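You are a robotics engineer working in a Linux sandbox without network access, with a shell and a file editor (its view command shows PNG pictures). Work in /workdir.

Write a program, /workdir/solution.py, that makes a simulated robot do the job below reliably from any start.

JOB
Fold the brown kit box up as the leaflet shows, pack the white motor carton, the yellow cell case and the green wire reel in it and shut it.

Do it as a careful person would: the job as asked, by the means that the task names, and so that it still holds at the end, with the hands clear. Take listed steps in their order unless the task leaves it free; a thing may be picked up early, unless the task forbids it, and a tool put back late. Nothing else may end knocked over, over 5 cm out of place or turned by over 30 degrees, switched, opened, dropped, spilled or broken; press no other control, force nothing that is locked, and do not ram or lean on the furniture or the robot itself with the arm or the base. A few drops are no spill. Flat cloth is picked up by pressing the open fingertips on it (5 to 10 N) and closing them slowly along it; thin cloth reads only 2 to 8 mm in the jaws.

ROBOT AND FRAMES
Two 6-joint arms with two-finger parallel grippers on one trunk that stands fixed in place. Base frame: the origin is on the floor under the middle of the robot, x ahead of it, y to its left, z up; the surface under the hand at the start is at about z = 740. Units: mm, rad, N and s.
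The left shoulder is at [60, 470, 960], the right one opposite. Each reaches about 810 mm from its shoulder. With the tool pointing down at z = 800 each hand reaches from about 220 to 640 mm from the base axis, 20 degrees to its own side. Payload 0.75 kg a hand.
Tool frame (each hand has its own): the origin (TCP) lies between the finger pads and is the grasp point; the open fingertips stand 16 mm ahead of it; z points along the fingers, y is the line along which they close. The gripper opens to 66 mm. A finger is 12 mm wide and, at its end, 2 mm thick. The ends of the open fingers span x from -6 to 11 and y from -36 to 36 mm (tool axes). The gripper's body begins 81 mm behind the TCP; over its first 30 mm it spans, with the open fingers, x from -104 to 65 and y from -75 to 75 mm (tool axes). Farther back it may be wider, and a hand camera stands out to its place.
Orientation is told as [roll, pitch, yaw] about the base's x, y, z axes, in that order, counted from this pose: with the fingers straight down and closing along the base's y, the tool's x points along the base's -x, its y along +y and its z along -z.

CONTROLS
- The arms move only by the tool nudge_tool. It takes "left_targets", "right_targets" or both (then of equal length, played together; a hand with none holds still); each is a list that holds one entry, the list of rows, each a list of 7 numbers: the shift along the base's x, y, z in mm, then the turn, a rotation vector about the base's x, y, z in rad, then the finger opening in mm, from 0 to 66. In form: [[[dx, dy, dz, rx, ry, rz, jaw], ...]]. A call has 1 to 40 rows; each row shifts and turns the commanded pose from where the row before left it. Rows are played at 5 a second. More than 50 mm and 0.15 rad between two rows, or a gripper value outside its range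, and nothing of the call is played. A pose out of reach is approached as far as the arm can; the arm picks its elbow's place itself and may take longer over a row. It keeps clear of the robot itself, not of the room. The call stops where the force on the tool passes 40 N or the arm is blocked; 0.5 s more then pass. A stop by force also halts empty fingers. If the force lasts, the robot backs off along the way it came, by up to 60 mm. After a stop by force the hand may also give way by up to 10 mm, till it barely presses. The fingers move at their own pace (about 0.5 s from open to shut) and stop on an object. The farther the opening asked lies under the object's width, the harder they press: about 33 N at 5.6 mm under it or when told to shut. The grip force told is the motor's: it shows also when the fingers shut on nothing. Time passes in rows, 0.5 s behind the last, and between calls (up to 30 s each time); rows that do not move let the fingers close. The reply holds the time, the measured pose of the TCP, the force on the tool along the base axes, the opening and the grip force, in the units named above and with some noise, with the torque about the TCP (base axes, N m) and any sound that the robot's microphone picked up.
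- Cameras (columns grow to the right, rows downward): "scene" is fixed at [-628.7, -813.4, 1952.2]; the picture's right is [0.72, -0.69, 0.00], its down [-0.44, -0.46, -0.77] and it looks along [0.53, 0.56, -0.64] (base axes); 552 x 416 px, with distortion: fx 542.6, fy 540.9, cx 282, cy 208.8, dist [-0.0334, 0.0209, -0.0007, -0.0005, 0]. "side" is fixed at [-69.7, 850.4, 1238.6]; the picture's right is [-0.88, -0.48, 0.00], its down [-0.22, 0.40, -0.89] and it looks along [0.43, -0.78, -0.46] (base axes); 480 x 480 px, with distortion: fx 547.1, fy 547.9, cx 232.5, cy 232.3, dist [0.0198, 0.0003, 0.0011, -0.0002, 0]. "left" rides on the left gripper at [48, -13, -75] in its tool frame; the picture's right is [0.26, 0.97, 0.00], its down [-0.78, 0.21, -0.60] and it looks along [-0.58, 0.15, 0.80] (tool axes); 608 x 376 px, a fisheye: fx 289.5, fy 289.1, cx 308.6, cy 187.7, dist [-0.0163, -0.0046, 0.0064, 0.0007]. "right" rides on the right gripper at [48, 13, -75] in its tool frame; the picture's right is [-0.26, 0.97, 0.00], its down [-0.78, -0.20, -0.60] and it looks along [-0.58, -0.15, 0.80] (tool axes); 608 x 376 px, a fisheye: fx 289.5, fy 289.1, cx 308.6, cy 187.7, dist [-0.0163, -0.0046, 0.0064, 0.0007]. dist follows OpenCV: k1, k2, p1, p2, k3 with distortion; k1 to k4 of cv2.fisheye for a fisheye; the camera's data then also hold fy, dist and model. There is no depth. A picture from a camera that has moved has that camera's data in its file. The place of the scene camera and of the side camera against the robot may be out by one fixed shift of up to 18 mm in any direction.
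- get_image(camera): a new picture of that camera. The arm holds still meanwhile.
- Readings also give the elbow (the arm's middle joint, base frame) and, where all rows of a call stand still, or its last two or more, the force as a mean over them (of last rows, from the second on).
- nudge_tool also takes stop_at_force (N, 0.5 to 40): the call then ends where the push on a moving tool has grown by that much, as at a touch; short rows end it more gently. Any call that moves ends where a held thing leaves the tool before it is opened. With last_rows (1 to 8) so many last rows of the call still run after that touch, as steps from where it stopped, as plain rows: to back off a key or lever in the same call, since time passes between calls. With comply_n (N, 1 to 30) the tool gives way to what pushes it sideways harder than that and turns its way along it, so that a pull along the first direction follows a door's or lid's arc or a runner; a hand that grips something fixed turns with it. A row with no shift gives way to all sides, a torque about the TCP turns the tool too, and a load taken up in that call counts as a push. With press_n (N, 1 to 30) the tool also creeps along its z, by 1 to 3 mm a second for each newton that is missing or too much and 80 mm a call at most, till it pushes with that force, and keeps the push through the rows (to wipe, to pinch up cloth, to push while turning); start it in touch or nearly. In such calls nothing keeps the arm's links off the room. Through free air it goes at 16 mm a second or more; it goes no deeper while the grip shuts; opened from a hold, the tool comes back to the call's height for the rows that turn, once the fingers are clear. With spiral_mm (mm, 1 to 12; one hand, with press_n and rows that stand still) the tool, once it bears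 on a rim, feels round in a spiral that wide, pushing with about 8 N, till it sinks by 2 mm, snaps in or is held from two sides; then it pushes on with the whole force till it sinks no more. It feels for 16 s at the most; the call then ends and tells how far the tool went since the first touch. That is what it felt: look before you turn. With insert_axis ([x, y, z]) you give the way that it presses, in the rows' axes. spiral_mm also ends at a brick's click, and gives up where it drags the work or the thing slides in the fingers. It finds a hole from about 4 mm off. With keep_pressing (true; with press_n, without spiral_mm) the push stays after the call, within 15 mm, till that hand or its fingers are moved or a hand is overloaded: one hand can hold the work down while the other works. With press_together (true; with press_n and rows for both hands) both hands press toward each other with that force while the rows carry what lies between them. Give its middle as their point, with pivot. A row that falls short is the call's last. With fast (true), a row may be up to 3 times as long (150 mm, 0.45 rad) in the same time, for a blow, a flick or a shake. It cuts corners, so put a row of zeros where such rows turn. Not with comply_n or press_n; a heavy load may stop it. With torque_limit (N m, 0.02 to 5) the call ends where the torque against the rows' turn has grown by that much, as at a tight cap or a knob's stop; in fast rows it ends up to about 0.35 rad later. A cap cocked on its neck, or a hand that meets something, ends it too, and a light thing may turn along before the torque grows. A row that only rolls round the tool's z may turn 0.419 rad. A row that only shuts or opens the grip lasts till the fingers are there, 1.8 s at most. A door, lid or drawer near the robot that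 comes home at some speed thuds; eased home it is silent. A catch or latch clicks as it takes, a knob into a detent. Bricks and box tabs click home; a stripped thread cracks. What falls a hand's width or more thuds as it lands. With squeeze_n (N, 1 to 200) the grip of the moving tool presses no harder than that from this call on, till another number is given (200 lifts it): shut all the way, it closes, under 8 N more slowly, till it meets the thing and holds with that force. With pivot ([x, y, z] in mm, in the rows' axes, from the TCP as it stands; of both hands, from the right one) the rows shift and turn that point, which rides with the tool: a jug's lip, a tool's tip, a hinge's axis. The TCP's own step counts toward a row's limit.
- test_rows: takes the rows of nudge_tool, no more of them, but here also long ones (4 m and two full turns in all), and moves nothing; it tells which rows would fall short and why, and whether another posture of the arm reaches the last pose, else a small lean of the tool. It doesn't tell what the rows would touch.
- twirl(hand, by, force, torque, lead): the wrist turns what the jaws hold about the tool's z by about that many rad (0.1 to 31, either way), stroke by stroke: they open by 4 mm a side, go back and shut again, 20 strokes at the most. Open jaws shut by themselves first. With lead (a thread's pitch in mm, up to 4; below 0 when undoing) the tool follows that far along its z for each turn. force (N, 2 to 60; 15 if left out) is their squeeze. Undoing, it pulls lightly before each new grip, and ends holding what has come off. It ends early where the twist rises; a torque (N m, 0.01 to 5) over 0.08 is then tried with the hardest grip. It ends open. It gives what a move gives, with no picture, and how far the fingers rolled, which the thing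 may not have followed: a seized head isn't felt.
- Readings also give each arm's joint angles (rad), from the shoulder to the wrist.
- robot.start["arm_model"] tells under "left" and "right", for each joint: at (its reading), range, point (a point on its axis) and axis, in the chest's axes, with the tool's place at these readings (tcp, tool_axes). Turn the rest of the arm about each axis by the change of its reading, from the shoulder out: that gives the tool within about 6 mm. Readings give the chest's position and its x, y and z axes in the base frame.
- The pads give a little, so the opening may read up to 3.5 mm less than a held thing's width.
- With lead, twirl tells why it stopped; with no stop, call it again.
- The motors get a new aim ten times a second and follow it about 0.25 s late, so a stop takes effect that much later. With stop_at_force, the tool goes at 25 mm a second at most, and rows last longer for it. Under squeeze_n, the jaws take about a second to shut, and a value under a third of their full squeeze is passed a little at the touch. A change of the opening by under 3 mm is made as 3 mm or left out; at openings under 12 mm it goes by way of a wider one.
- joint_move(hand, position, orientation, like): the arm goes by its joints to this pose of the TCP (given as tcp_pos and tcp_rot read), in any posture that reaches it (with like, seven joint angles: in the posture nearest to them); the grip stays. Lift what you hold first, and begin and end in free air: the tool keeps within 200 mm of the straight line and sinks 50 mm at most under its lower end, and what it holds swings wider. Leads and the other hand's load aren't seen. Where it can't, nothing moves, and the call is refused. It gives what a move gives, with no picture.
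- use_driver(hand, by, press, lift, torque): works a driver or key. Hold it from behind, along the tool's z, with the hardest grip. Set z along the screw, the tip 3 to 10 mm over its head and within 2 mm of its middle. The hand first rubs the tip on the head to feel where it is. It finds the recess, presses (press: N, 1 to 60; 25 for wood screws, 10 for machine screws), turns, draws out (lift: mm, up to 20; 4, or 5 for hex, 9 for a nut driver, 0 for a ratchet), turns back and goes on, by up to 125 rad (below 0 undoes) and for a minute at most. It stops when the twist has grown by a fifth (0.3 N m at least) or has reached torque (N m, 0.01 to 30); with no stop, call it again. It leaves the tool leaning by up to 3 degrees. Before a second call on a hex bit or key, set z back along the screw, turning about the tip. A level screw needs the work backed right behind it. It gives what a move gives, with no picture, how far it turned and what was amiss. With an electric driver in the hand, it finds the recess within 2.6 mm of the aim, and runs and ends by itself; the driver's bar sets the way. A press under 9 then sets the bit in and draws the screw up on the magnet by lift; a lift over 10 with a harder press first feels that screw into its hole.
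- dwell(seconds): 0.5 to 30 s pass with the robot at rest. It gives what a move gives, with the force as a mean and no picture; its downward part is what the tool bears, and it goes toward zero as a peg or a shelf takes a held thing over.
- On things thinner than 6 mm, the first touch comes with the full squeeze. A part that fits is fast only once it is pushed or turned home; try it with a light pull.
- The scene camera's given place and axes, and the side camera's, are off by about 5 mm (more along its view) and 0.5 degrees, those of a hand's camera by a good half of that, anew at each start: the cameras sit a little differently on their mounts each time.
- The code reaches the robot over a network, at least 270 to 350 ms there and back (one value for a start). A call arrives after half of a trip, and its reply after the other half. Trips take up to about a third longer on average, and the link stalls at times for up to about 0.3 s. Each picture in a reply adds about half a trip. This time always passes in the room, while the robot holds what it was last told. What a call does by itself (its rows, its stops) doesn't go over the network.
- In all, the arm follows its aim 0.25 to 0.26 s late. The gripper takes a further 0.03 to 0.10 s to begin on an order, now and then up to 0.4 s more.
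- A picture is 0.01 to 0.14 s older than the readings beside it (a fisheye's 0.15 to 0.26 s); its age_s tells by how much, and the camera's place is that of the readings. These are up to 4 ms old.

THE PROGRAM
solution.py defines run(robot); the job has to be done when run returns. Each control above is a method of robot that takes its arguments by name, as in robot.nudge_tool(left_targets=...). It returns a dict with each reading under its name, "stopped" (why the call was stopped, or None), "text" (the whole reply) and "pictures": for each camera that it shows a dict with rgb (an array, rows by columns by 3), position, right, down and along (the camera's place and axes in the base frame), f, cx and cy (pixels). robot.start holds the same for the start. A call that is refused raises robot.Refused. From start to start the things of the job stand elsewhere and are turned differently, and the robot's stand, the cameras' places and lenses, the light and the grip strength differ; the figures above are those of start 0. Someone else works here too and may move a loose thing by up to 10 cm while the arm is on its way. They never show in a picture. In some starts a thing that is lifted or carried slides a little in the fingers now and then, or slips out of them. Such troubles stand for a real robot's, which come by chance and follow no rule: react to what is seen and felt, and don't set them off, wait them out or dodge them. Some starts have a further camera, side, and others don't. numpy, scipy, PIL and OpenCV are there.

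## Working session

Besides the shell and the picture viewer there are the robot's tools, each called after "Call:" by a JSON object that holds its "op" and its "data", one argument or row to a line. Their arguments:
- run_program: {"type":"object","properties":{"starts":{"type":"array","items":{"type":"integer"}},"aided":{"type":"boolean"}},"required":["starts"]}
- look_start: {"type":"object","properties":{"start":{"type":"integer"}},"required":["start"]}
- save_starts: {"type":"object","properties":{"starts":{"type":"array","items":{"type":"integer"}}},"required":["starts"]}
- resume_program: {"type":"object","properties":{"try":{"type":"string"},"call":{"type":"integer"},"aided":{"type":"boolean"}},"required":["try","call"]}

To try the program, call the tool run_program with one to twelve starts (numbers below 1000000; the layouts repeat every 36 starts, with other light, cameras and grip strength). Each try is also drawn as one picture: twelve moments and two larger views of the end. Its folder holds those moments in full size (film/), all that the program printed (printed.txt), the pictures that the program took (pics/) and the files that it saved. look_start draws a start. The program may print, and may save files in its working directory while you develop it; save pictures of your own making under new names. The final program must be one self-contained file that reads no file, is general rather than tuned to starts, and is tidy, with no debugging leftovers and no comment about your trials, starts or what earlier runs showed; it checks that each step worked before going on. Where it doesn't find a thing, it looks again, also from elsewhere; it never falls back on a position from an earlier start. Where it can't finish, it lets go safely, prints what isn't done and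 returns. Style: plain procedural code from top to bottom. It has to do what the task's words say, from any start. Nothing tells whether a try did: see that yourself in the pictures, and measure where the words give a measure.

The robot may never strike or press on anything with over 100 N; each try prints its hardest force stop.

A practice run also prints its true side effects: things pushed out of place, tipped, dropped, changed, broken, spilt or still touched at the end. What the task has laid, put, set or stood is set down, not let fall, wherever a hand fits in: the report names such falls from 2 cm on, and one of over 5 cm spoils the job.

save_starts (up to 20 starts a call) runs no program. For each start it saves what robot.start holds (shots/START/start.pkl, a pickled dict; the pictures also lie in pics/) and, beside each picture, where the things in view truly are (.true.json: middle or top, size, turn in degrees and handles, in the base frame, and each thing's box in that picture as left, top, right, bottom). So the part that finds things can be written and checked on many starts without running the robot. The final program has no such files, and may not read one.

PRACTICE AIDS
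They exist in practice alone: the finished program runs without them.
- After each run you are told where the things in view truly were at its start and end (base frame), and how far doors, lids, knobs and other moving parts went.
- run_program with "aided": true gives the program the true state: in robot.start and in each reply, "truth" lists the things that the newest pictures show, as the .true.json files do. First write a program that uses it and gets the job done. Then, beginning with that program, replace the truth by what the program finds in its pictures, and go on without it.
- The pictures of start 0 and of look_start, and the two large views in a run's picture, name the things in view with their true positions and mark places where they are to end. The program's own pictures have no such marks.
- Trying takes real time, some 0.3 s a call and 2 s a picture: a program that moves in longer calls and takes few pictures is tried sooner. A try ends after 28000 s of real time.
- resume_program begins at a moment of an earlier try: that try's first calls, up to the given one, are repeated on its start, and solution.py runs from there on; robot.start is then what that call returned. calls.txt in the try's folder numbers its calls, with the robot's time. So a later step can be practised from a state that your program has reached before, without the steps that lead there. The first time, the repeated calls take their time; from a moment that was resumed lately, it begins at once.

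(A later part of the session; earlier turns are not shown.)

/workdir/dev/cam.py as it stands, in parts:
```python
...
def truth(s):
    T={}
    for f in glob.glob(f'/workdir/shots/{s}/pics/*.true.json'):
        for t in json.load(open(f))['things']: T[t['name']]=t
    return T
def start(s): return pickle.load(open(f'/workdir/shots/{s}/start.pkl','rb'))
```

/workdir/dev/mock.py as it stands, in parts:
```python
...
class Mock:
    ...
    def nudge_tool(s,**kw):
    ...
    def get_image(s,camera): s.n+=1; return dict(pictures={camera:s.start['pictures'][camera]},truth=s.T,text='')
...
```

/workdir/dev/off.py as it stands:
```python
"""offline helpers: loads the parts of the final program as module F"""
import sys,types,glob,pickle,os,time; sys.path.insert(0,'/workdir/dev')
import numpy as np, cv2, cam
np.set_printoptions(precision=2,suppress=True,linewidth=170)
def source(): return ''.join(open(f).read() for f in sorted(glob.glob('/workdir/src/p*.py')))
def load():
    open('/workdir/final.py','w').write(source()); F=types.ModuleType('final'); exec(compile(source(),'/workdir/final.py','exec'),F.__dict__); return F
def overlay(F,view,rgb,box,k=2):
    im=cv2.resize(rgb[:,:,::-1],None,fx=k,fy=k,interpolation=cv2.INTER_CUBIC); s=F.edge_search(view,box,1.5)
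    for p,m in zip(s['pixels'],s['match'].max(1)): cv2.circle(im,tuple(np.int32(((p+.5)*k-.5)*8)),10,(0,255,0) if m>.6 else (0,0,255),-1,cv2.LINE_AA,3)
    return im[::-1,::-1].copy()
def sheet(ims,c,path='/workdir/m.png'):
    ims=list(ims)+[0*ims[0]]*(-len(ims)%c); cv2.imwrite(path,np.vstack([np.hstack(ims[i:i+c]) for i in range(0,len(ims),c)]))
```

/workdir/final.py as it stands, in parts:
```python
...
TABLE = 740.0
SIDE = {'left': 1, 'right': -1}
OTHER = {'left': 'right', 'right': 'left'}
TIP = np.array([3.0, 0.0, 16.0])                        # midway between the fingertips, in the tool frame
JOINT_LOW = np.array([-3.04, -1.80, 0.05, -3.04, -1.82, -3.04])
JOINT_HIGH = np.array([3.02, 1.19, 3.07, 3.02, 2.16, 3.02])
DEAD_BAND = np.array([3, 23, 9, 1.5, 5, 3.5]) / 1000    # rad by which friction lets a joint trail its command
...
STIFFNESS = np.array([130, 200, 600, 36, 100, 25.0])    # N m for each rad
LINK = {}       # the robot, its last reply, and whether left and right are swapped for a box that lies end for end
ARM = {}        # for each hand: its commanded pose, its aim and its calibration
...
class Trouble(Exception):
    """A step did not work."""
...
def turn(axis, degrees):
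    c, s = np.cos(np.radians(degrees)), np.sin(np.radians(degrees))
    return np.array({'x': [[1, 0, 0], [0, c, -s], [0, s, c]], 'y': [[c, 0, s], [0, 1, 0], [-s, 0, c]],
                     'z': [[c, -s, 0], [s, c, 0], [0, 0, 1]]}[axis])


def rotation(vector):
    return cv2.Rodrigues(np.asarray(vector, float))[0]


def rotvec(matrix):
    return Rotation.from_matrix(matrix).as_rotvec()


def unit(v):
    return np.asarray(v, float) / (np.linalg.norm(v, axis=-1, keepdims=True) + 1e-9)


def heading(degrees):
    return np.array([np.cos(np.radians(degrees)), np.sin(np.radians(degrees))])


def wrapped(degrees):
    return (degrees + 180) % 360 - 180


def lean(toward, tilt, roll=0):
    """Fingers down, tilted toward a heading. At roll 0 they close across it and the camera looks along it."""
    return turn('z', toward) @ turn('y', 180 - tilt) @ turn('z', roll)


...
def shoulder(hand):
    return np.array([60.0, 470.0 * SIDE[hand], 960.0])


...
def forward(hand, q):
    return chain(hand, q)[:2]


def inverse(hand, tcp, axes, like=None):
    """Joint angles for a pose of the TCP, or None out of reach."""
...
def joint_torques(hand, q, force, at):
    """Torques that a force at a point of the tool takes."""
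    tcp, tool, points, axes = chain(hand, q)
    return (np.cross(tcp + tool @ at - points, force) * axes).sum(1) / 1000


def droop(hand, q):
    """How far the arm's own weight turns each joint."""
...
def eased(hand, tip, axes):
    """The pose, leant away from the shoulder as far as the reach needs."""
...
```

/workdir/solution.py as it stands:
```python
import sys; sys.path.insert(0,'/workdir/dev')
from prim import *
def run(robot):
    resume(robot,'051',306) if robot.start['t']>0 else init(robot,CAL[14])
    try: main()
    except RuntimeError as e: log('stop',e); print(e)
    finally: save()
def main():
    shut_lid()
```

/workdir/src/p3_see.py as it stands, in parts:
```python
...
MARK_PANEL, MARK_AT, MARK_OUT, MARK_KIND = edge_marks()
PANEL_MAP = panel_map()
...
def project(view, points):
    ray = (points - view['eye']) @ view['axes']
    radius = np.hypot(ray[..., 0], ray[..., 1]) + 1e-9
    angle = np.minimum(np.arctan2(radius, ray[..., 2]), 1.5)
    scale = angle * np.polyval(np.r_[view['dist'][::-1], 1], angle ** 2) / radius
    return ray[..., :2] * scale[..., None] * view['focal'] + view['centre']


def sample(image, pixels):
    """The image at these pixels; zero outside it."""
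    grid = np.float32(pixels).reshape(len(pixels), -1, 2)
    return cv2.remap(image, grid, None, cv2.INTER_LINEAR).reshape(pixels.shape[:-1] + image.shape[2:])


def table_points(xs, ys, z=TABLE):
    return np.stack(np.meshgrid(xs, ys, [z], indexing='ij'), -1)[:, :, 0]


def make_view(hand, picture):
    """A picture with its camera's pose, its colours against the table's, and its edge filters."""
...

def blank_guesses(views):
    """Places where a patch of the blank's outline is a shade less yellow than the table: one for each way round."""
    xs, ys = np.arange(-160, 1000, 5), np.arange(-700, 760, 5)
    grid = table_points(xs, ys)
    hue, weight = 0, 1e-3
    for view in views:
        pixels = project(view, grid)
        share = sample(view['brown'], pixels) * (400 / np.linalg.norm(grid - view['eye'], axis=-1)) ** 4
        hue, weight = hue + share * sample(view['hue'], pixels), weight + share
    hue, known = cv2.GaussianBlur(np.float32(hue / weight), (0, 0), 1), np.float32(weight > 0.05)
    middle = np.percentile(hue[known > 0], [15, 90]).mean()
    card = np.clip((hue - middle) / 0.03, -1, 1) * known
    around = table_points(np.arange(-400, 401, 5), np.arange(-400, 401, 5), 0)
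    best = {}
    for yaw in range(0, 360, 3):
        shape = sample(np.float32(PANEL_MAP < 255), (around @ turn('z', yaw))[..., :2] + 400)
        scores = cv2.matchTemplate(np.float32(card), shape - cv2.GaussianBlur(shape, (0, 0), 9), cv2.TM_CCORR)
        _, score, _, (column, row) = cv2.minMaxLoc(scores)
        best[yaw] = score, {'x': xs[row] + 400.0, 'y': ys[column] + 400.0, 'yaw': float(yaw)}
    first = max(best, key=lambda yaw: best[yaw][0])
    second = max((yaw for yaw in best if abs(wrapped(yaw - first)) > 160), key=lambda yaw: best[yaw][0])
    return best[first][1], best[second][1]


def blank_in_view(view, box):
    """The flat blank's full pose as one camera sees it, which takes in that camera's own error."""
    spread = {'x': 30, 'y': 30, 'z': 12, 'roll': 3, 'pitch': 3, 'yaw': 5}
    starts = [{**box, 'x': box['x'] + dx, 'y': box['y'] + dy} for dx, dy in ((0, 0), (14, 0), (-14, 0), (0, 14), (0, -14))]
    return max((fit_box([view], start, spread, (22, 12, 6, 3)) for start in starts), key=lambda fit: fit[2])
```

View /workdir/m.png

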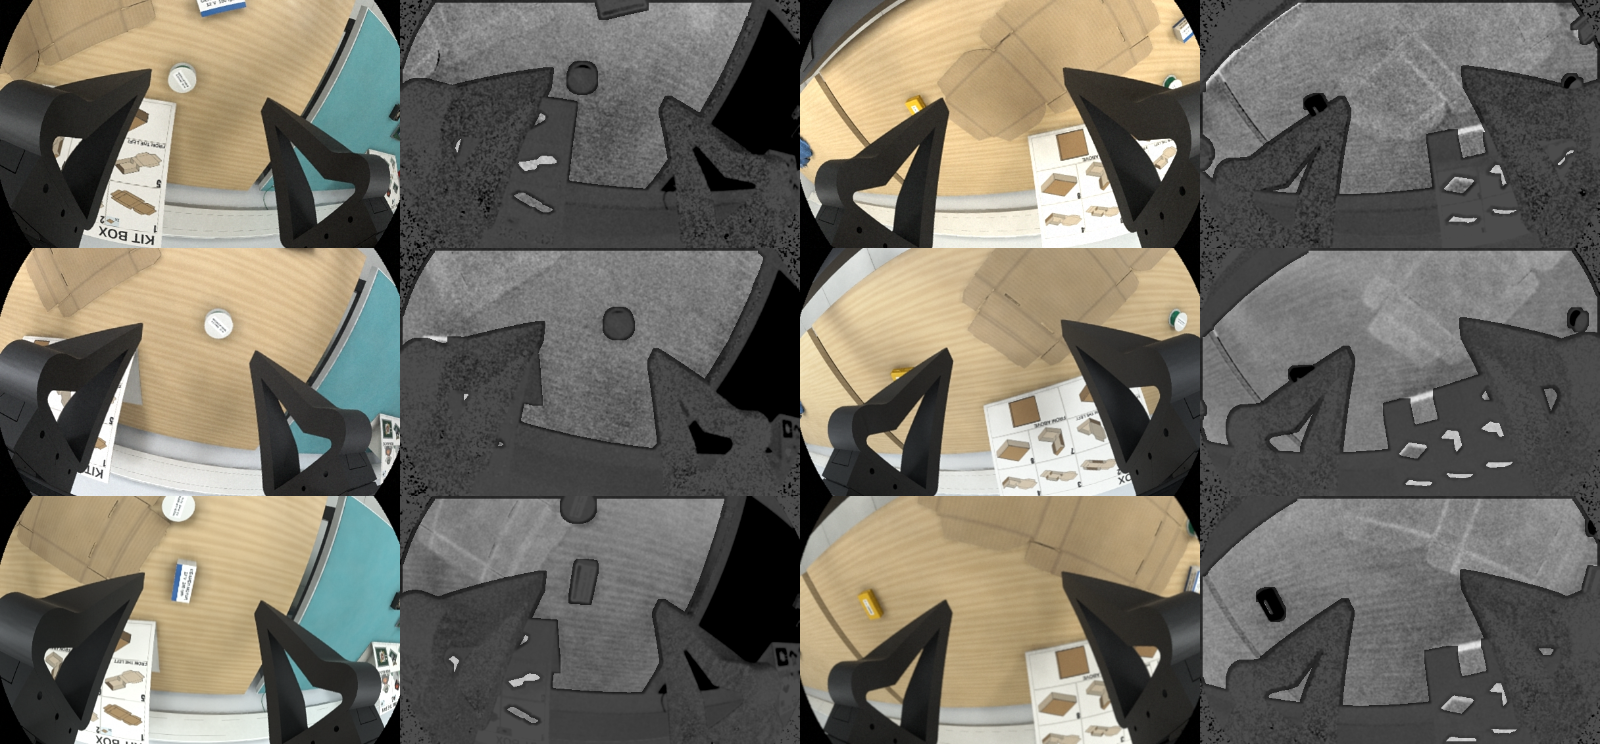

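```bash
cd /workdir; python - <<'E'
s=open('src/p3_see.py').read()
a=s.index('def blank_guesses'); b=s.index('def blank_in_view')
s=s[:a]+'''def blank_guesses(views):
    """Likely places of the flat blank, which is a shade darker and less yellow than the table; the best first."""
    xs, ys = np.arange(-160, 1000, 5), np.arange(-700, 760, 5)
    grid = table_points(xs, ys)
    card, weight = 0, 0.05
    for view in views:
        pixels = project(view, grid)
        known = sample(view['brown'], pixels)
        shade = sample(cv2.GaussianBlur(view['hue'] / 0.08 - view['light'] / 0.2, (0, 0), 1), pixels) * known
        shade -= cv2.GaussianBlur(shade, (0, 0), 7) / (cv2.GaussianBlur(known, (0, 0), 7) + 1e-3)
        share = known * (400 / np.linalg.norm(grid - view['eye'], axis=-1)) ** 4
        card, weight = card + share * np.clip(shade, -0.3, 0.3), weight + share
    blank = np.float32(PANEL_MAP < 255)
    for x, y, _ in MARK_AT[MARK_KIND != 'o']:
        cv2.circle(blank, (int(x) + 400, int(y) + 400), 5, 1.7, -1)
    blank = cv2.GaussianBlur(blank, (0, 0), 6) - cv2.GaussianBlur(blank, (0, 0), 35)
    around = table_points(np.arange(-400, 401, 5), np.arange(-400, 401, 5), 0)
    peaks = []
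    for yaw in range(0, 360, 3):
        shape = sample(blank, (around @ turn('z', yaw))[..., :2] + 400)
        _, score, _, (column, row) = cv2.minMaxLoc(cv2.matchTemplate(np.float32(card / weight), shape, cv2.TM_CCORR))
        peaks.append((score, xs[row] + 400.0, ys[column] + 400.0, float(yaw)))
    guesses = []
    for _, x, y, yaw in sorted(peaks, reverse=True):
        if all(abs(wrapped(yaw - other['yaw'])) > 12 for other in guesses):
            guesses.append({'x': x, 'y': y, 'yaw': yaw})
    return guesses[:5]


'''+s[b:]
open('src/p3_see.py','w').write(s)
E
cat > /tmp/a.py <<'E'
import sys; sys.path.insert(0,'/workdir/dev')
from off import *; F=load(); F.LINK['mirror']=1
for s in range(36):
    st=cam.start(s); T=cam.truth(s)['brown kit box']; V=[]
    for h in F.SIDE:
        F.ARM[h]=dict(q=np.delete(st[h+'_joint angles'],2),calibration=np.zeros(12),brightest=-9); V.append(F.make_view(h,st['pictures'][h]))
    g=F.blank_guesses(V); out=[]
    for b in g[:1]:
        fs=[F.blank_in_view(v,b) for v in V]; out.append(f"{b['x']-T['centre'][0]:4.0f}{b['y']-T['centre'][1]:4.0f}{F.wrapped(b['yaw']-T['yaw']):4.0f} "+' '.join(f'{f[2]/f[3]:.2f}' for f in fs))
    print(f'{s:2}',' | '.join(out),end='\n' if s%3==2 else ' || ')
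E
python /tmp/a.py
```

```text
 0   16 -43   3 0.92 0.94 ||  1  -11  13   0 0.93 0.95 ||  2   -4   7  -1 0.95 0.90
 3  -20  10  -4 0.97 0.93 ||  4  -10   0   1 0.96 0.94 ||  5    8  -9   0 0.95 0.93
 6   15 -11  -3 0.91 0.92 ||  7    8  12  -2 0.95 0.96 ||  8  -16   3   0 0.96 0.93
 9  -29  30   0 0.78 0.95 || 10  -11  -8  -1 0.96 0.95 || 11  -21  -5   4 0.63 0.94
12    6  -9   0 0.97 0.97 || 13   -9   4  -4 0.91 0.94 || 14   12 -12   1 0.95 0.92
15   13   7   2 0.94 0.95 || 16   23  24  -2 0.92 0.93 || 17   16   3  -2 0.96 0.96
18   13   6  -3 0.93 0.97 || 19    8  -2   0 0.98 0.93 || 20    0  -5   9 0.95 0.91
21  -11  -9  -1 0.93 0.95 || 22   16   0  -1 0.94 0.93 || 23   19   1   3 0.54 0.95
24    9 -31   0 0.83 0.95 || 25   -9   1  -2 0.94 0.95 || 26   -4  10   2 0.95 0.92
27   -3   0   1 0.95 0.92 || 28    3  22   0 0.97 0.96 || 29  -12  11  -2 0.94 0.94
30   -5   1   0 0.94 0.92 || 31   -8   3   7 0.95 0.94 || 32   -6   6   0 0.94 0.93
33    3  -8   0 0.95 0.96 || 34    2   7   0 0.96 0.89 || 35   12 -18   5 0.95 0.93
```

```bash
cd /workdir; ls runs/037_start14 runs/041_start14; for r in 036 037 039 041 051; do echo == $r; sed -n '/def main/,$p' runs/${r}_start14/solution.py 2>/dev/null; done; grep -v -E '^[0-9]+ (go|up) ' runs/037_start14/log.txt | cut -c1-170 | sed -n 1,45p
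```

```text
runs/037_start14:
calls.txt
film
film.png
log.txt
pics
printed.txt
rec.pkl
solution.py

runs/041_start14:
calls.txt
film
film.png
log.txt
pics
printed.txt
rec.pkl
solution.py
== 036
def main():
    for n in('side+','side-'): push_over(n,peek=True)
    park('left')
    for n in('wing+','wing-'): any(start_flap(n,t) for t in(-.7,-1.2,0))
    for n in('wing+','wing-'): push_over(n,peek=True)
    park('left')
    any(start_flap('flap',t) for t in(-.7,-1.2,0))
    push_over('flap',172); park('left'); park('right'); look('end')
== 037
def main():
    push_over('wing+',peek=True); park('left'); drag(410,85,np.pi); look()
    pin('right',(0,225),lean(D(-100),D(10),D(-90)),8)
    for n in('fear+','fear-'): fold_ear(n)
    lift('right'); park('left'); pin('left',(0,-165),lean(D(100),D(10),D(90)),8)
    for n in('bear+','bear-'): fold_ear(n)
    lift('left'); park('right'); look()
    any(start_flap('inner',t,True) for t in(-.7,-1.2,0)); park('left')
    pin('right',(0,25),lean(D(-90),D(35),D(-90)),14)
    roll_front(); lift('right'); park('left'); park('right'); look('end')
== 039
def main():
    for b in(-.7,-1.2,0):
        if start_flap('top',b,True): break
    pin('right',(0,25),lean(D(-90),D(35),D(-90)),14)
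    roll_front(); lift('right'); park('left'); park('right'); look('end')
== 041
def main():
    r=G['right']['last']; l=G['left']['last']; pk=lambda t:snap('scene',t)
    P=lambda dz,f:(r[0]+[0,0,dz],r[1],0,(0,0,-f)); L=lambda dz,j:(l[0]+[0,0,dz],l[1],j)
    follow({'left':[L(0,14)]*3+[L(3,14),L(6,14),L(6,14)]},'loose',squeeze_n=200); pk('loose'); wait(2); pk('wait')
    follow({'left':[L(6,19)]*3},'looser'); pk('looser')
    follow({'right':[P(0,26),P(-1,28),P(-1,28)]},'28'); pk('28')
    follow({'left':[L(6,0)]*5},'clamp',squeeze_n=10); pk('clamp')
    follow({'left':[L(6,0)]*3},'clamp',squeeze_n=200); pk('firm')
    follow({'left':[L(6,30)]*3+[L(z,50) for z in(6,25,50,70)]},'off'); pk('off')
    lift('right',50); look('rolled'); park('left'); park('right'); look('end')
== 051
def main():
    import cam; T=cam.truth(14); T['white motor carton'].update(centre=[538,275,755],yaw=-152)
    clamp_front(); raise_lid(); let_go(); look('raised'); clamp_front(20); turn_tray(450,15,D(90)); look('turned',yaw=90,back=50,lid=22)
    for n in('reel','carton','case'): pack(n,T)
    b=G['box']; shut_lid(a0=np.degrees(b['back']),b0=np.degrees(b['lid']))
158 pin r [-55.6 255.7 6.2] d[-3.6 -2.3 3.2] r[0.1 0.7 -0.4] F[-1 -3 25] g0.0  
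160 raise l [64.6 215.7 32.4] d[-4.5 -2.3 -2.7] r[-0.4 0.1 0.3] F[11 -12 2] g19.8  
161 PIC scene raised [404.0, 94.0, 743.0] -178.0 0 side+=90.6 side-=88.5 fear+=-41.2 bear+=-41.2 bear-=-36.6 wing+=106.7 wing-=96.2 lid=-1.0 flap=102.7
162 over l [43.1 214.8 9.9] d[-1.3 -3.2 -6.4] r[-0.9 -0.1 -0.1] F[10 -11 7] g19.0  
163 PIC scene over [404.0, 94.0, 742.0] -179.0 0 side+=90.6 side-=88.5 fear+=-41.2 bear+=-41.2 bear-=-36.6 wing+=166.2 wing-=96.2 flap=102.3
165 release l [85.2 218.9 90.2] d[2.4 0.9 -0.1] r[-0.1 -0.3 0.0] F[0 -1 -4] g18.6  
168 PIC scene wing+ pushed [404.0, 93.0, 742.0] -179.0 0 side+=90.6 side-=88.5 fear+=-41.2 bear+=-41.2 bear-=-36.6 wing+=96.1 wing-=96.2 flap=99.4
172 press l [1.7 -111.3 1.3] d[1.7 -1.3 -1.7] r[-0.4 -0.2 0.1] F[4 -3 20] g0.0 | r [3.0 202.9 1.3] d[3.0 2.9 -1.7] r[0.6 -0.4 -0.0] F[3 4 14] g0.0  
173 drag l [1.4 -113.1 1.6] d[1.4 -3.1 -1.4] r[-0.6 -0.5 0.1] F[10 -7 14] g0.0 | r [-0.6 201.1 1.8] d[-0.6 1.1 -1.2] r[0.5 -0.2 -0.1] F[-8 -8 -2] g0.0  
175 PIC scene  [412.0, 86.0, 742.0] -179.0 0 fear+=-41.2 fear-=-36.6 bear+=-41.2 wing+=96.0 wing-=96.2 flap=99.3
177 pin r [1.2 226.3 1.3] d[1.2 1.3 -1.7] r[0.2 -0.2 0.3] F[0 -1 14] g0.0  
180 take l [105.3 -127.3 27.9] d[1.1 -1.2 -2.1] r[0.2 -0.1 0.0] F[1 1 8] g2.3  
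181 turn l [68.8 -45.1 30.2] d[0.1 4.8 0.2] r[0.5 0.1 0.1] F[-8 12 -6] g2.3  
183 back l [43.5 -88.5 90.8] d[-1.0 1.0 0.8] r[0.4 -0.1 0.3] F[1 0 -5] g23.9  
184 PIC scene fear+ rest [412.0, 87.0, 742.0] -179.0 0 side+=89.6 fear+=87.6 bear+=-41.1 wing+=96.0 wing-=96.2 back=-1.1 flap=99.3
186 take l [-103.9 -127.3 27.7] d[0.4 -1.3 -2.3] r[-0.2 0.1 -0.1] F[-2 1 6] g2.3  
187 turn l [-68.5 -51.0 30.0] d[0.2 -1.0 0.0] r[0.1 -0.3 0.0] F[11 -8 1] g2.3  
189 back l [-45.9 -89.5 91.2] d[-1.3 -0.0 1.2] r[0.1 -0.5 0.1] F[2 1 -4] g23.9  
190 PIC scene fear- rest [412.0, 87.0, 742.0] -179.0 0 side-=89.3 fear+=87.6 fear-=88.1 wing+=96.0 wing-=96.2 flap=99.3
194 pin l [1.6 -166.8 1.8] d[1.6 -1.8 -1.2] r[-0.2 -0.1 -0.3] F[5 -3 18] g0.0  
197 take r [103.4 123.7 28.9] d[0.4 0.3 -1.1] r[-0.0 0.1 -0.1] F[3 3 4] g2.3  
198 turn r [68.3 54.4 30.3] d[-1.7 1.7 0.3] r[0.4 -0.1 -0.1] F[-6 -8 1] g2.3  
200 back r [45.4 89.7 89.9] d[-2.1 0.4 -0.1] r[-0.0 0.2 -0.3] F[0 0 -5] g23.9  
201 PIC scene bear+ rest [413.0, 86.0, 742.0] -179.0 0 side+=90.8 side-=89.3 fear+=87.5 fear-=88.0 bear+=87.7 bear-=-36.5 wing+=96.0
203 take r [-103.7 125.0 31.3] d[-0.8 1.6 1.3] r[0.1 0.2 0.2] F[-14 -13 -1] g3.8  
204 turn r [-74.1 56.8 32.1] d[-4.1 4.2 2.1] r[0.3 0.3 -0.3] F[10 13 1] g4.6  
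206 back r [-47.1 91.4 85.8] d[0.4 2.1 -4.2] r[0.8 -0.4 -0.0] F[-2 -1 -4] g24.3  
207 PIC scene bear- rest [415.0, 85.0, 742.0] -179.0 0 side+=90.8 side-=89.8 fear+=87.5 fear-=88.0 bear+=87.7 bear-=89.2 wing-=96.2
210 PIC scene  [415.0, 85.0, 742.0] -179.0 0 side+=90.8 side-=89.8 fear+=87.5 fear-=88.0 bear+=87.7 bear-=89.2 wing+=96.0 flap=99.3
212 butt l [-0.4 -168.8 1.9] d[-0.4 -4.4 -0.3] r[-0.3 -0.9 0.4] F[10 -9 7] g50.5  
213 pinch l [-0.6 -169.8 3.7] d[-0.6 -5.4 -1.2] r[-0.5 -1.1 0.0] F[11 -11 22] g44.1  
214 lift l [0.6 -167.4 11.2] d[0.6 -0.3 -0.5] r[0.1 -0.8 0.4] F[6 -7 17] g44.1  
215 PIC scene inner lifted [416.0, 84.0, 741.0] -179.0 0 side+=90.8 side-=89.8 fear+=87.5 fear-=88.0 bear+=87.6 bear-=89.1 wing+=95.9 top=4.9 inner=21.8 flap=99.2
216 regrip l [-1.1 -172.4 0.7] d[-1.1 -2.1 -1.2] r[-0.3 -0.4 0.3] F[-0 0 15] g55.9  
217 squeeze l [0.0 -170.2 1.0] d[0.0 0.2 -0.9] r[0.1 -0.5 0.2] F[-0 3 21] g43.3  
218 lever l [2.1 -162.6 21.7] d[2.1 0.7 2.8] r[0.6 -0.7 1.6] F[7 -7 22] g36.1  
219 PIC scene inner levered [415.0, 83.0, 741.0] -179.0 0 side+=92.0 side-=89.7 fear+=93.4 fear-=87.9 bear+=87.5 bear-=88.9 top=8.8 inner=42.2 flap=99.2
220 off l [-3.3 -167.8 74.4] d[-3.3 1.5 3.2] r[0.1 0.3 0.0] F[1 0 -5] g49.8  
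222 PIC scene inner rest [417.0, 74.0, 742.0] -179.0 0 side+=91.5 side-=89.7 fear+=87.6 fear-=85.4 wing+=95.9 wing-=96.2 top=-1.4 inner=13.5 flap=99.1
225 pin r [1.7 23.5 2.0] d[1.7 -1.5 -1.0] r[0.1 0.3 0.7] F[1 -1 16] g0.0  
227 scoop l [-0.8 -127.3 71.5] d[-0.8 2.2 5.5] r[0.6 0.5 -0.2] F[1 -4 -3] g0.0  
228 PIC scene scoop [418.0, 73.0, 741.0] -180.0 0 side+=91.2 side-=89.6 fear+=87.6 fear-=85.4 bear+=87.3 bear-=88.8 front=35.7 top=14.5 inner=55.1
229 sweep l [-0.6 -76.4 58.3] d[-0.6 4.0 2.5] r[0.7 0.5 -0.2] F[3 -5 7] g36.9  
230 PIC scene sweep [418.0, 73.0, 741.0] -180.0 0 side+=90.9 side-=88.3 fear+=89.5 fear-=89.4 bear+=87.3 bear-=88.8 front=87.8 top=12.4 inner=68.1
231 fork l [-1.2 -72.4 55.7] d[-1.2 7.0 32.7] r[11.6 0.7 -0.4] F[-2 1 6] g36.5 stopped in row 7 (left hand): the force on the tool passed its limit at 40 N (the readings 
```

```bash
cd /workdir; for r in 040 041; do echo == $r; grep -v -E '^[0-9]+ (go|up) ' runs/${r}_start14/log.txt | sed -E 's/ (side|bear|wing)[+-]=\S+//g; s/ flap=\S+//' | cut -c1-210; done; sed -n '/def main/,$p' runs/040_start14/solution.py; for r in 038 039; do echo == $r; grep -v -E '^[0-9]+ (go|up) ' runs/${r}_start14/log.txt | sed -E 's/ (side|bear|wing)[+-]=\S+//g; s/ flap=\S+//' | cut -c1-180 | grep -E 'rest|scoop|slip'; done
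```

```text
== 040
226 scoop l [-48.6 -130.8 68.3] d[-3.6 -1.3 5.3] r[0.5 0.9 -0.1] F[1 -5 -4] g0.0  
227 PIC scene scoop [416.0, 77.0, 741.0] 179.0 0 fear+=83.6 fear-=87.7 front=28.3 top=16.4 inner=61.8
228 sweep l [-47.8 -81.2 36.3] d[-2.8 -1.3 4.7] r[0.1 0.0 -0.2] F[7 -9 11] g36.1  
229 fork l [-48.3 -81.8 26.6] d[-3.3 -0.4 3.6] r[-0.1 0.1 -0.4] F[-0 -2 -2] g18.6 stopped in row 6 (left hand): the held thing left the tool; the comman 
230 fork+ l [-46.9 -81.1 23.1] d[-1.9 0.4 0.1] r[0.2 0.3 0.4] F[-6 1 10] g20.5 | r [-0.6 24.4 2.2] d[-0.6 -0.6 -0.8] r[0.0 0.8 0.5] F[-9 -11 13] g0.0  
231 PIC scene fork [416.0, 76.0, 741.0] 179.0 0 fear+=90.0 fear-=90.0 front=90.5 top=14.6 inner=138.4
232 clamp l [-46.6 -82.4 21.7] d[-1.6 5.7 3.7] r[1.0 0.7 0.1] F[-10 12 1] g16.7  
233 PIC scene clamp [416.0, 76.0, 741.0] 179.0 0 fear+=90.1 fear-=90.1 front=90.6 top=27.5 inner=133.8
234 seat l [-46.8 -86.2 17.2] d[-1.8 1.9 4.2] r[0.4 0.4 -0.1] F[3 -3 25] g9.1  
235 PIC scene seat [416.0, 76.0, 741.0] 179.0 0 fear+=90.0 fear-=90.0 front=90.6 top=56.1 inner=122.5
237 refind r [2.1 25.9 107.9] d[2.1 0.9 -5.1] r[0.1 -0.2 0.1] F[-1 -0 3] g0.0  
239 light l [-44.1 -88.7 19.1] d[0.9 -0.6 -1.9] r[-0.3 -0.3 0.1] F[-3 2 -4] g9.1  
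240 PIC scene light [417.0, 77.0, 755.0] 180.0 2 fear+=90.0 fear-=90.0 front=90.6 top=58.4 inner=120.9 back=-1.0
241 press r [68.3 -87.6 57.6] d[3.4 -1.0 2.4] r[0.2 -0.3 0.1] F[1 -0 20] g0.0  
242 PIC scene 12 [418.0, 77.0, 754.0] 180.0 8 fear+=90.0 fear-=90.0 front=90.5 top=60.3 inner=119.2
243 press r [65.8 -87.4 55.4] d[1.0 -0.7 2.2] r[-0.2 -0.4 0.0] F[3 11 21] g0.0 | l [-43.8 -90.0 7.1] d[1.2 -1.9 -9.9] r[-0.6 -0.5 0.3] F[-5 2 2] g8.7  
244 PIC scene 18 [418.0, 78.0, 745.0] -179.0 2 fear+=90.0 fear-=90.0 front=90.5 top=63.6 inner=116.1
245 press r [65.4 -87.0 54.0] d[0.5 -0.4 1.8] r[-0.1 -0.6 -0.1] F[-0 8 25] g0.0 | l [-42.8 -90.9 1.8] d[2.2 -2.8 -12.2] r[-0.7 -0.8 0.4] F[-1 -0 1] g9.1  
246 PIC scene 23 [417.0, 79.0, 742.0] -179.0 0 fear+=90.0 fear-=90.0 front=90.5 top=68.8 inner=111.2
247 firm l [-42.7 -91.1 1.4] d[2.3 -3.0 -12.6] r[-0.7 -0.8 0.4] F[-3 1 4] g9.1  
248 PIC scene firm [417.0, 79.0, 741.0] -179.0 0 fear+=90.0 fear-=90.0 front=90.5 top=71.9 inner=108.2
250 off l [-44.3 -90.0 88.2] d[0.7 -2.0 -1.8] r[-0.3 -0.3 0.3] F[1 -1 -5] g30.0  
251 PIC scene rolled [420.0, 92.0, 800.0] 178.0 15 fear+=89.5 fear-=89.5 front=87.6 top=50.8 inner=103.2
252 refind l [-43.6 -77.7 119.6] d[1.0 -1.9 -5.4] r[-0.1 -0.2 0.1] F[-2 1 3] g30.0  
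255 PIC scene end [418.0, 100.0, 742.0] -178.0 0 fear+=87.6 fear-=88.1 front=52.2 top=38.7 inner=79.3
wall 54
== 041
247 loose l [-43.3 -86.4 16.6] d[1.6 -0.4 -3.4] r[-0.2 -0.5 0.3] F[-1 0 -5] g14.1  ['heard: click, click']
248 PIC scene loose [417.0, 78.0, 742.0] -179.0 0 fear+=90.0 fear-=90.0 front=90.5 top=86.8 inner=93.7
250 PIC scene wait [417.0, 78.0, 742.0] -179.0 0 fear+=90.0 fear-=90.0 front=90.5 top=88.6 inner=91.9
251 looser l [-45.0 -85.6 20.7] d[-0.1 0.4 0.7] r[-0.2 -0.4 0.3] F[2 -1 -3] g19.4  
252 PIC scene looser [417.0, 78.0, 742.0] -179.0 0 fear+=90.0 fear-=90.0 front=90.5 top=89.0 inner=91.6
253 28 r [65.5 -86.4 51.4] d[0.5 0.5 0.2] r[0.1 -0.8 -0.3] F[1 6 35] g0.0  
254 PIC scene 28 [417.0, 78.0, 742.0] -179.0 0 fear+=90.0 fear-=90.0 front=90.5 top=90.8 inner=89.8
255 clamp l [-46.1 -86.2 22.3] d[-1.2 -0.2 2.3] r[-0.2 -0.3 0.4] F[2 -3 0] g8.7  
256 PIC scene clamp [415.0, 77.0, 742.0] 180.0 0 fear+=89.8 fear-=89.8 front=90.3 top=91.6 inner=89.0
257 clamp l [-46.1 -86.1 22.5] d[-1.2 -0.1 2.5] r[-0.2 -0.3 0.4] F[2 -1 -1] g8.7  
258 PIC scene firm [415.0, 77.0, 742.0] 180.0 0 fear+=89.8 fear-=89.8 front=90.3 top=91.7 inner=88.9
259 off l [-43.9 -86.0 81.7] d[1.0 0.1 -2.3] r[0.1 -0.5 0.5] F[1 0 -4] g49.8  
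260 PIC scene off [415.0, 77.0, 742.0] 180.0 0 fear+=89.8 fear-=89.8 front=90.3 top=91.7 inner=88.8
262 PIC scene rolled [415.0, 76.0, 742.0] 180.0 0 fear+=89.6 fear-=89.6 front=89.4 top=91.6 inner=87.6
263 refind l [-42.8 -90.7 115.5] d[2.5 -1.1 -3.5] r[-0.1 -0.6 0.2] F[-1 1 3] g49.8  
266 PIC scene end [415.0, 76.0, 742.0] 180.0 0 fear+=89.6 fear-=89.6 front=89.4 top=91.6 inner=87.6
wall 40
def main():
    roll_front(); park('left'); park('right'); look('end')
== 038
== 039
222 PIC scene top rest [415.0, 77.0, 742.0] 180.0 0 fear+=83.0 fear-=87.8 inner=15.3
226 scoop l [-3.8 -130.1 69.3] d[-3.8 -0.6 6.3] r[0.4 0.8 -0.3] F[1 -4 -2] g0.0  
227 PIC scene scoop [416.0, 76.0, 741.0] 179.0 0 fear+=83.9 fear-=87.7 front=32.1 top=16.9 inner=55.8
```

```bash
cd /workdir/src; cat > p2_move.py <<'E'

# ---------------------------------------------------------------- moving the arms

def real(hand):
    return hand if LINK['mirror'] > 0 else OTHER[hand]


def joints(hand):
    return np.delete(np.array(LINK['reply'][real(hand) + '_joint angles'], float), 2)


def gap(hand):
    return float(np.clip(LINK['reply'][real(hand) + '_finger_gap'], 0, 66))


def tip_pose(hand, q):
    tcp, axes = forward(hand, q + ARM[hand]['calibration'][:6])
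    return tcp + axes @ TIP, axes


def aim(hand):
    return tip_pose(hand, ARM[hand]['q'])


def reset_command(hand):
    """After a stop the robot commands the pose it stands in; the next free move corrects what is left."""
    q = joints(hand)
    ARM[hand].update(q=q, command=forward(hand, q - ARM[hand]['trim'] - droop(hand, q)), lost=True)


def take_over(mirror):
    """Starts afresh. With mirror -1 the program works in the room's mirror image, with the hands swapped."""
    LINK['mirror'] = mirror
    for hand in SIDE:
        ARM[hand] = {'calibration': np.zeros(12), 'trim': np.zeros(6), 'way': np.zeros(6), 'push': np.zeros(3),
                     'jaw': 66, 'brightest': -9, 'load': None}
        reset_command(hand)


def command_row(hand, tip, axes, jaw, push=(0, 0, 0), at=TIP):
    """A row that brings the fingertips truly there and pushes so at a point of the tool, for all the arm's give."""
    arm, push = ARM[hand], np.array(push, float)
    offsets = arm['calibration'][:6]
    q = inverse(hand, tip - axes @ TIP, axes, arm['q'] + offsets)
    if q is None or (q - offsets < JOINT_LOW).any() or (q - offsets > JOINT_HIGH).any():
        raise Trouble(f'the {real(hand)} hand cannot reach the place')
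    step = q - offsets - arm['q'] + 0.25 * joint_torques(hand, q, push - arm['push'], at) / STIFFNESS
    moved = np.clip(np.abs(step) / 0.0015, 0, 1)
    way = (1 - moved) * arm['way'] + moved * np.sign(step)
    arm.update(q=q - offsets, way=way, push=push, jaw=jaw, last=(tip, axes, jaw, push, at))
    if push[2] < -9:    # a firm press has to outweigh the shoulder's friction while that joint lifts
        push = push + [0, 0, 800 * min(0, way[1]) * STIFFNESS[1] * DEAD_BAND[1] / np.hypot(*(tip - shoulder(hand))[:2])]
    lead = DEAD_BAND * way + joint_torques(hand, q, push, at) / STIFFNESS - arm['trim'] - droop(hand, arm['q'])
    (old_tcp, old_axes), (tcp, tool) = arm['command'], forward(hand, arm['q'] + lead)
    shift, spin = tcp - old_tcp, rotvec(tool @ old_axes.T)
    shift, spin = unit(shift) * min(np.linalg.norm(shift), 49), unit(spin) * min(np.linalg.norm(spin), 0.148)
    arm['command'] = old_tcp + shift, rotation(spin) @ old_axes
    m = LINK['mirror']
    return np.r_[shift * [1, m, 1], spin * [m, 1, m], jaw].tolist()


def follow(paths, **options):
    """Plays each hand's path of (tip, axes, jaw[, push[, at]]); a shorter path holds its end."""
    count = max(len(path) for path in paths.values())
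    paths = {hand: (path + path[-1:] * count)[:count] for hand, path in paths.items()}
    for start in range(0, count, 40):
        kept = {hand: dict(ARM[hand]) for hand in paths}
        try:
            rows = {real(hand) + '_targets': [[command_row(hand, *pose) for pose in path[start:start + 40]]]
                    for hand, path in paths.items()}
            reply = LINK['reply'] = LINK['robot'].nudge_tool(**rows, **options)
        except (Trouble, LINK['robot'].Refused) as why:
            ARM.update(kept)
            raise Trouble(str(why)) from None
        LINK['heard'] += reply['text']
        stop = reply['stopped'] or ('out of reach' in reply['text'] and 'a pose was out of reach')
        if stop:
            for hand in SIDE:
                reset_command(hand)
            if 'left the tool' not in stop:
                raise Trouble(stop)
            played = start + int(stop.split('row ')[1].split()[0])
            return follow({hand: paths[hand][min(played, count - 1):] if hand in paths else [ARM[hand]['last']]
                           for hand in SIDE}, **options)


def straight(start, end, jaw):
    shift, spin = end[0] - start[0], rotvec(end[1] @ start[1].T)
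    count = int(max(np.linalg.norm(shift) / 35, np.linalg.norm(spin) / 0.1)) + 1
    return [(start[0] + shift * k, rotation(spin * k) @ start[1], jaw) for k in np.arange(1, count + 1) / count]


def swing(hand, start, end, jaw):
    """A free path whose turn follows the joints, so that the wrist never wraps round."""
    first = inverse(hand, start[0] - start[1] @ TIP, start[1], ARM[hand]['q'])
    last = inverse(hand, end[0] - end[1] @ TIP, end[1])
    if first is None or last is None:
        raise Trouble(f'the {real(hand)} hand cannot reach the place')
    poses = [forward(hand, first + (last - first) * k)[1] for k in np.linspace(0, 1, 9)]
    spin = sum(np.linalg.norm(rotvec(a @ b.T)) for a, b in zip(poses, poses[1:]))
    count = int(max(np.linalg.norm(end[0] - start[0]) / 35, spin / 0.11)) + 1
    return [(*eased(hand, start[0] + (end[0] - start[0]) * k, forward(hand, first + (last - first) * k)[1]), jaw)
            for k in np.arange(1, count + 1) / count]


def travel(goals, height=845):
    """Takes each hand up, over and down to its (tip, axes, jaw), and learns from how it comes to rest."""
    paths, before = {}, {hand: joints(hand) for hand in goals}
    for hand, (tip, axes, jaw, *_) in goals.items():
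        here = aim(hand)
        above = eased(hand, np.r_[here[0][:2], max(here[0][2], height)], here[1])
        over = eased(hand, np.r_[tip[:2], max(tip[2], height)], axes)
        paths[hand] = (straight(here, above, ARM[hand]['jaw']) + swing(hand, above, over, jaw)
                       + straight(over, (tip, axes), jaw) + [(tip, axes, jaw)])
    follow(paths)
    for hand in goals:
        arm, q = ARM[hand], joints(hand)
        if arm.pop('lost', False):
            (tcp, axes), (wanted, wanted_axes) = forward(hand, q), forward(hand, arm['q'])
            arm['command'] = arm['command'][0] + tcp - wanted, axes @ wanted_axes.T @ arm['command'][1]
        else:
            telling = (np.abs(arm['way']) > 0.9) & (np.abs(q - before[hand]) > 0.001)
            arm['trim'] = arm['trim'] + 0.8 * np.clip(q - arm['q'], -0.008, 0.008) * telling


def lift(hand, rise=60, jaw=None):
    tip, axes = aim(hand)
    jaw = ARM[hand]['jaw'] if jaw is None else jaw
    follow({hand: [(*eased(hand, tip + [0, 0, z], axes), jaw) for z in (0, 0, 6, rise / 3 + 4, rise * 2 / 3, rise)]})


def watching(hand, spot, toward, tilt, distance, roll=0):
    """The hand's pose from which its camera sees a spot of the table in the part that the open fingers leave free."""
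    axes = lean(toward, tilt, roll)
    eye = np.r_[spot[:2], TABLE] - axes @ turn('y', -14) @ [0, 0, distance]
    return (*eased(hand, eye + axes @ (TIP - [48, 0, -75]), axes), 66)


def take_picture(hand):
    return make_view(hand, LINK['robot'].get_image(camera=real(hand))['pictures'][real(hand)])

E
cat > p4_find.py <<'E'

# ---------------------------------------------------------------- finding the items in pictures

ITEMS = {'wire reel': (54, 54, 28), 'motor carton': (78, 36, 30), 'cell case': (74, 42, 22)}


def likeness(view, name):
    """For each pixel: above zero where it has one of the item's colours, below zero where it is table or card."""
    light, warmth, hue = view['light'], view['warmth'], view['hue']
    yellow = (warmth > 0.25) & (hue < -0.25)
    green = (hue < -0.5) & (warmth < -0.6)
    blue = (warmth < -1.1) & ~green
    pale = (warmth < -0.25) & (light > -0.9) & ~green & ~blue
    brown = (warmth >= -0.25) & ~yellow & (light > -1.5)
    worth = {'wire reel': (-1, 1.5, -2, 1), 'motor carton': (-1, -1, 1.5, 1), 'cell case': (1.3, -1, -1, 0)}[name]
    return np.float32(np.dot(np.dstack([yellow, green, blue, pale]), worth) - brown) * view['clear']


def item_score(view, like, name, pose, floor):
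    """How well an item at (x, y, yaw) would fill what has its colours, with table or card all round; 2 is perfect."""
    length, width, height = ITEMS[name]
    rim = np.array([heading(a) for a in range(0, 360, 20)]) if name == 'wire reel' else np.array(
        [(1, 1), (-1, 1), (-1, -1), (1, -1)])
    sums = []
    for margin in (0, 6):
        outline = rim * [length / 2 + margin, width / 2 + margin] @ turn('z', -pose[2])[:2, :2] + pose[:2]
        corners = np.concatenate([np.c_[outline, np.full(len(rim), floor + z)] for z in (0, height)])
        hull = cv2.convexHull(np.int32(project(view, corners) * 16))
        mask = cv2.fillConvexPoly(np.zeros(like.shape, np.uint8), hull, 1, shift=4)
        sums.append(np.array([cv2.mean(like, mask)[0] * cv2.countNonZero(mask), cv2.contourArea(hull) / 256 + 1]))
    body, ring = sums[0], sums[1] - sums[0]
    return body[0] / body[1] - ring[0] / ring[1]


def find_item(view, name, near=(450, 0), within=620, floor=TABLE):
    """The item's best (x, y, yaw) within so far of a place, and its score."""
    like = likeness(view, name)
    grid = table_points(near[0] + np.arange(-within, within, 4), near[1] + np.arange(-within, within, 4), floor + 20)
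    plan = sample(like, project(view, grid))
    blobs = cv2.GaussianBlur(plan, (0, 0), 4) - cv2.GaussianBlur(plan, (0, 0), 11) + 0.5 * cv2.blur(plan, (7, 7))
    blobs *= (np.abs(grid[..., 0] - 480) < 290) & (np.linalg.norm(grid - view['eye'], axis=-1) < 750)
    peaks = np.argwhere((blobs == cv2.dilate(blobs, np.ones((15, 15)))) & (blobs > 0.3))
    best = np.r_[near, 0], 0

    def score(pose):
        return item_score(view, like, name, pose, floor)

    for row, column in sorted(peaks.tolist(), key=lambda cell: -blobs[cell[0], cell[1]])[:5]:
        pose = max((np.r_[grid[row, column, :2], yaw] for yaw in range(0, 180, 20)), key=score)
        for size in (8, 8, 4, 4, 2, 2, 1, 1, 0.5):
            for axis in np.diag([1, 1, 2]) * size:
                pose = max((pose, pose + axis, pose - axis), key=score)
        best = max(best, (pose, score(pose)), key=lambda found: found[1])
    return best

E
cat > /tmp/a.py <<'E'
import sys; sys.path.insert(0,'/workdir/dev')
from off import *; F=load(); F.LINK['mirror']=1
N={'wire reel':'green wire reel','motor carton':'white motor carton','cell case':'yellow cell case'}; good={n:[] for n in N}; bad={n:[] for n in N}; t0=time.time()
for s in range(36):
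    st=cam.start(s); T=cam.truth(s)
    for h in F.SIDE:
        F.ARM[h]=dict(q=np.delete(st[h+'_joint angles'],2),calibration=np.zeros(12),brightest=-9); v=F.make_view(h,st['pictures'][h])
        for n,m in N.items():
            p,sc=F.find_item(v,n)
            if m not in T: continue
            e=np.hypot(*(p[:2]-T[m]['centre'][:2])); u=F.project(v,np.array([T[m]['centre']])); vis=F.sample(v['clear'],u[:,None]+np.array([[0,0],[15,0],[-15,0],[0,15],[0,-15]])).min()>.9
            if e<60: good[n].append(round(sc,1))
            elif sc>.9 or vis: bad[n].append((s,h[0],round(sc,1),int(vis),p[:2].round().tolist(),T[m]['centre'][:2]))
for n in N: print(n,np.sort(good[n])); print('  bad',bad[n])
print(time.time()-t0)
E
python /tmp/a.py | sed 's/np.float64//g'
```

```text
wire reel [0.9 1.  1.  1.  1.  1.1 1.1 1.2 1.2 1.2 1.2 1.3 1.3 1.4 1.4 1.5 1.5 1.5 1.5 1.6 1.6 1.7 1.8 1.8 1.8 1.8 1.8 1.8 1.9 1.9 1.9 1.9 1.9 1.9 1.9 1.9 2.  2.  2.  2.  2.  2.
 2.  2.  2. ]
  bad [(1, 'r', (0.9), 0, [634.0, -56.0], [513.0, 460.0]), (2, 'r', (1.0), 0, [762.0, -152.0], [618.0, 366.0]), (4, 'r', (0.9), 0, [724.0, -64.0], [413.0, 469.0]), (8, 'l', (0.9), 0, [546.0, 252.0], [534.0, 426.0]), (11, 'r', (0.9), 0, [232.0, -626.0], [503.0, 499.0]), (13, 'r', (0.9), 0, [715.0, -215.0], [285.0, 298.0]), (21, 'r', (0.9), 0, [730.0, -282.0], [327.0, 449.0]), (23, 'l', (1.0), 0, [692.0, 272.0], [289.0, 405.0]), (31, 'r', (1.0), 0, [711.0, 44.0], [394.0, 448.0]), (32, 'r', (1.0), 0, [618.0, 72.0], [309.0, 411.0]), (34, 'r', (0.9), 0, [659.0, -52.0], [368.0, 364.0]), (35, 'r', (0.9), 0, [762.0, -138.0], [360.0, 354.0])]
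motor carton [1.  1.1 1.2 1.2 1.2 1.3 1.3 1.3 1.3 1.3 1.3 1.3 1.3 1.3 1.4 1.4 1.4 1.4 1.4]
  bad [(1, 'l', (1.2), 0, [684.0, 266.0], [637.0, 466.0]), (1, 'r', (1.4), 0, [636.0, -40.0], [637.0, 466.0]), (2, 'r', (1.4), 0, [624.0, -106.0], [338.0, 338.0]), (3, 'l', (1.0), 0, [453.0, 276.0], [461.0, 416.0]), (3, 'r', (1.4), 0, [648.0, -110.0], [461.0, 416.0]), (4, 'r', (1.4), 0, [728.0, -52.0], [589.0, 501.0]), (5, 'r', (0.9), 0, [274.0, -180.0], [645.0, 442.0]), (6, 'r', (1.2), 0, [722.0, -278.0], [320.0, 371.0]), (7, 'l', (1.0), 0, [698.0, 90.0], [691.0, 274.0]), (7, 'r', (1.2), 0, [644.0, -266.0], [691.0, 274.0]), (8, 'r', (1.3), 0, [738.0, -207.0], [570.0, 294.0]), (9, 'l', (1.1), 0, [590.0, 336.0], [347.0, 408.0]), (9, 'r', (1.3), 0, [574.0, 24.0], [347.0, 408.0]), (10, 'r', (1.4), 0, [685.0, -128.0], [537.0, 289.0]), (11, 'r', (1.3), 0, [628.0, -86.0], [634.0, 448.0]), (12, 'r', (1.4), 0, [750.0, -166.0], [549.0, 335.0]), (13, 'l', (1.2), 0, [608.0, 234.0], [397.0, 407.0]), (13, 'r', (1.3), 0, [579.0, -154.0], [397.0, 407.0]), (14, 'l', (1.2), 0, [663.0, 31.0], [512.0, 276.0]), (14, 'r', (1.3), 1, [628.0, -269.0], [512.0, 276.0]), (15, 'r', (1.2), 0, [754.0, -168.0], [394.0, 409.0]), (16, 'l', (1.3), 1, [662.0, 182.0], [307.0, 267.0]), (16, 'r', (1.3), 0, [692.0, -195.0], [307.0, 267.0]), (17, 'r', (1.4), 0, [646.0, -40.0], [550.0, 373.0]), (18, 'l', (1.1), 0, [676.0, 82.0], [590.0, 256.0]), (18, 'r', (1.2), 0, [714.0, -260.0], [590.0, 256.0]), (19, 'l', (0.9), 0, [360.0, 510.0], [327.0, 372.0]), (19, 'r', (1.3), 0, [665.0, -135.0], [327.0, 372.0]), (20, 'r', (1.0), 0, [258.0, 68.0], [656.0, 337.0]), (21, 'r', (1.2), 0, [596.0, -216.0], [355.0, 332.0]), (22, 'l', (0.9), 0, [470.0, 396.0], [367.0, 404.0]), (22, 'r', (1.3), 0, [706.0, -254.0], [367.0, 404.0]), (23, 'r',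 (1.5), 0, [656.0, -75.0], [525.0, 350.0]), (24, 'l', (1.1), 0, [570.0, -187.0], [327.0, 343.0]), (25, 'l', (1.1), 0, [774.0, 104.0], [381.0, 368.0]), (25, 'r', (1.0), 0, [586.0, -224.0], [381.0, 368.0]), (26, 'r', (1.1), 0, [581.0, -304.0], [483.0, 337.0]), (27, 'r', (1.3), 0, [706.0, -204.0], [363.0, 372.0]), (28, 'r', (1.2), 0, [746.0, -188.0], [480.0, 397.0]), (29, 'r', (1.1), 0, [627.0, -232.0], [519.0, 348.0]), (30, 'l', (1.1), 0, [732.0, 224.0], [285.0, 465.0]), (30, 'r', (1.2), 0, [669.0, -159.0], [285.0, 465.0]), (31, 'l', (1.2), 0, [655.0, 361.0], [304.0, 385.0]), (31, 'r', (1.5), 0, [710.0, 58.0], [304.0, 385.0]), (32, 'l', (1.2), 0, [600.0, 262.0], [499.0, 311.0]), (32, 'r', (1.4), 0, [606.0, -70.0], [499.0, 311.0]), (33, 'r', (1.3), 0, [706.0, -103.0], [517.0, 388.0]), (34, 'r', (1.4), 0, [660.0, -41.0], [511.0, 390.0]), (35, 'l', (1.3), 0, [620.0, 222.0], [588.0, 508.0]), (35, 'r', (1.5), 0, [758.0, -124.0], [588.0, 508.0])]
cell case [0.6 0.7 0.7 0.7 0.8 0.9 1.  1.  1.  1.  1.  1.  1.  1.  1.1 1.1 1.1 1.2 1.2 1.3 1.3 1.3 1.8 1.9 1.9]
  bad [(0, 'r', (1.2), 1, [318.0, -360.0], [301.0, -301.0]), (3, 'r', (0.9), 1, [360.0, -374.0], [417.0, -436.0]), (11, 'r', (0.7), 1, [630.0, -90.0], [437.0, -360.0]), (23, 'l', (0.9), 0, [508.0, 370.0], [407.0, -469.0])]
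33.70403003692627
```

```bash
cd /workdir; cat > /tmp/a.py <<'E'
import sys; sys.path.insert(0,'/workdir/dev')
from off import *; F=load(); F.LINK['mirror']=1
N={'wire reel':'green wire reel','motor carton':'white motor carton','cell case':'yellow cell case'}
P={n:np.full((400,500,3),40,np.uint8) for n in N}; L={n:np.full((300,500,3),40,np.uint8) for n in N}
for s in range(36):
    st=cam.start(s); T=cam.truth(s)
    for h in F.SIDE:
        F.ARM[h]=dict(q=np.delete(st[h+'_joint angles'],2),calibration=np.zeros(12),brightest=-9); v=F.make_view(h,st['pictures'][h])
        for n,m in N.items():
            if m not in T: continue
            u,w=F.project(v,np.array(T[m]['centre'])).astype(int)
            if 40<u<570 and 10<w<220:
                sl=np.s_[max(w-35,0):w+35,u-40:u+40]; k=v['clear'][sl]>.5
                x=np.clip(300+v['warmth'][sl][k]*100,0,499).astype(int); y=np.clip(100-v['hue'][sl][k]*200,0,399).astype(int); c=st['pictures'][h]['rgb'][sl][k][:,::-1]
                P[n][y,x]=c; L[n][np.clip(80-v['light'][sl][k]*100,0,299).astype(int),x]=c
for n in N:
    for im,y0,d in((P[n],100,100),(L[n],80,50)):
        for x in range(0,500,50): im[:,x]=np.maximum(im[:,x],70+60*(x==300))
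        for y in range(y0%d,len(im),d): im[y]=np.maximum(im[y],70+60*(y==y0))
cv2.imwrite('/workdir/m.png',np.vstack([np.hstack(list(P.values())),np.hstack(list(L.values()))]))
E
python /tmp/a.py
```

```text
(no output)
```

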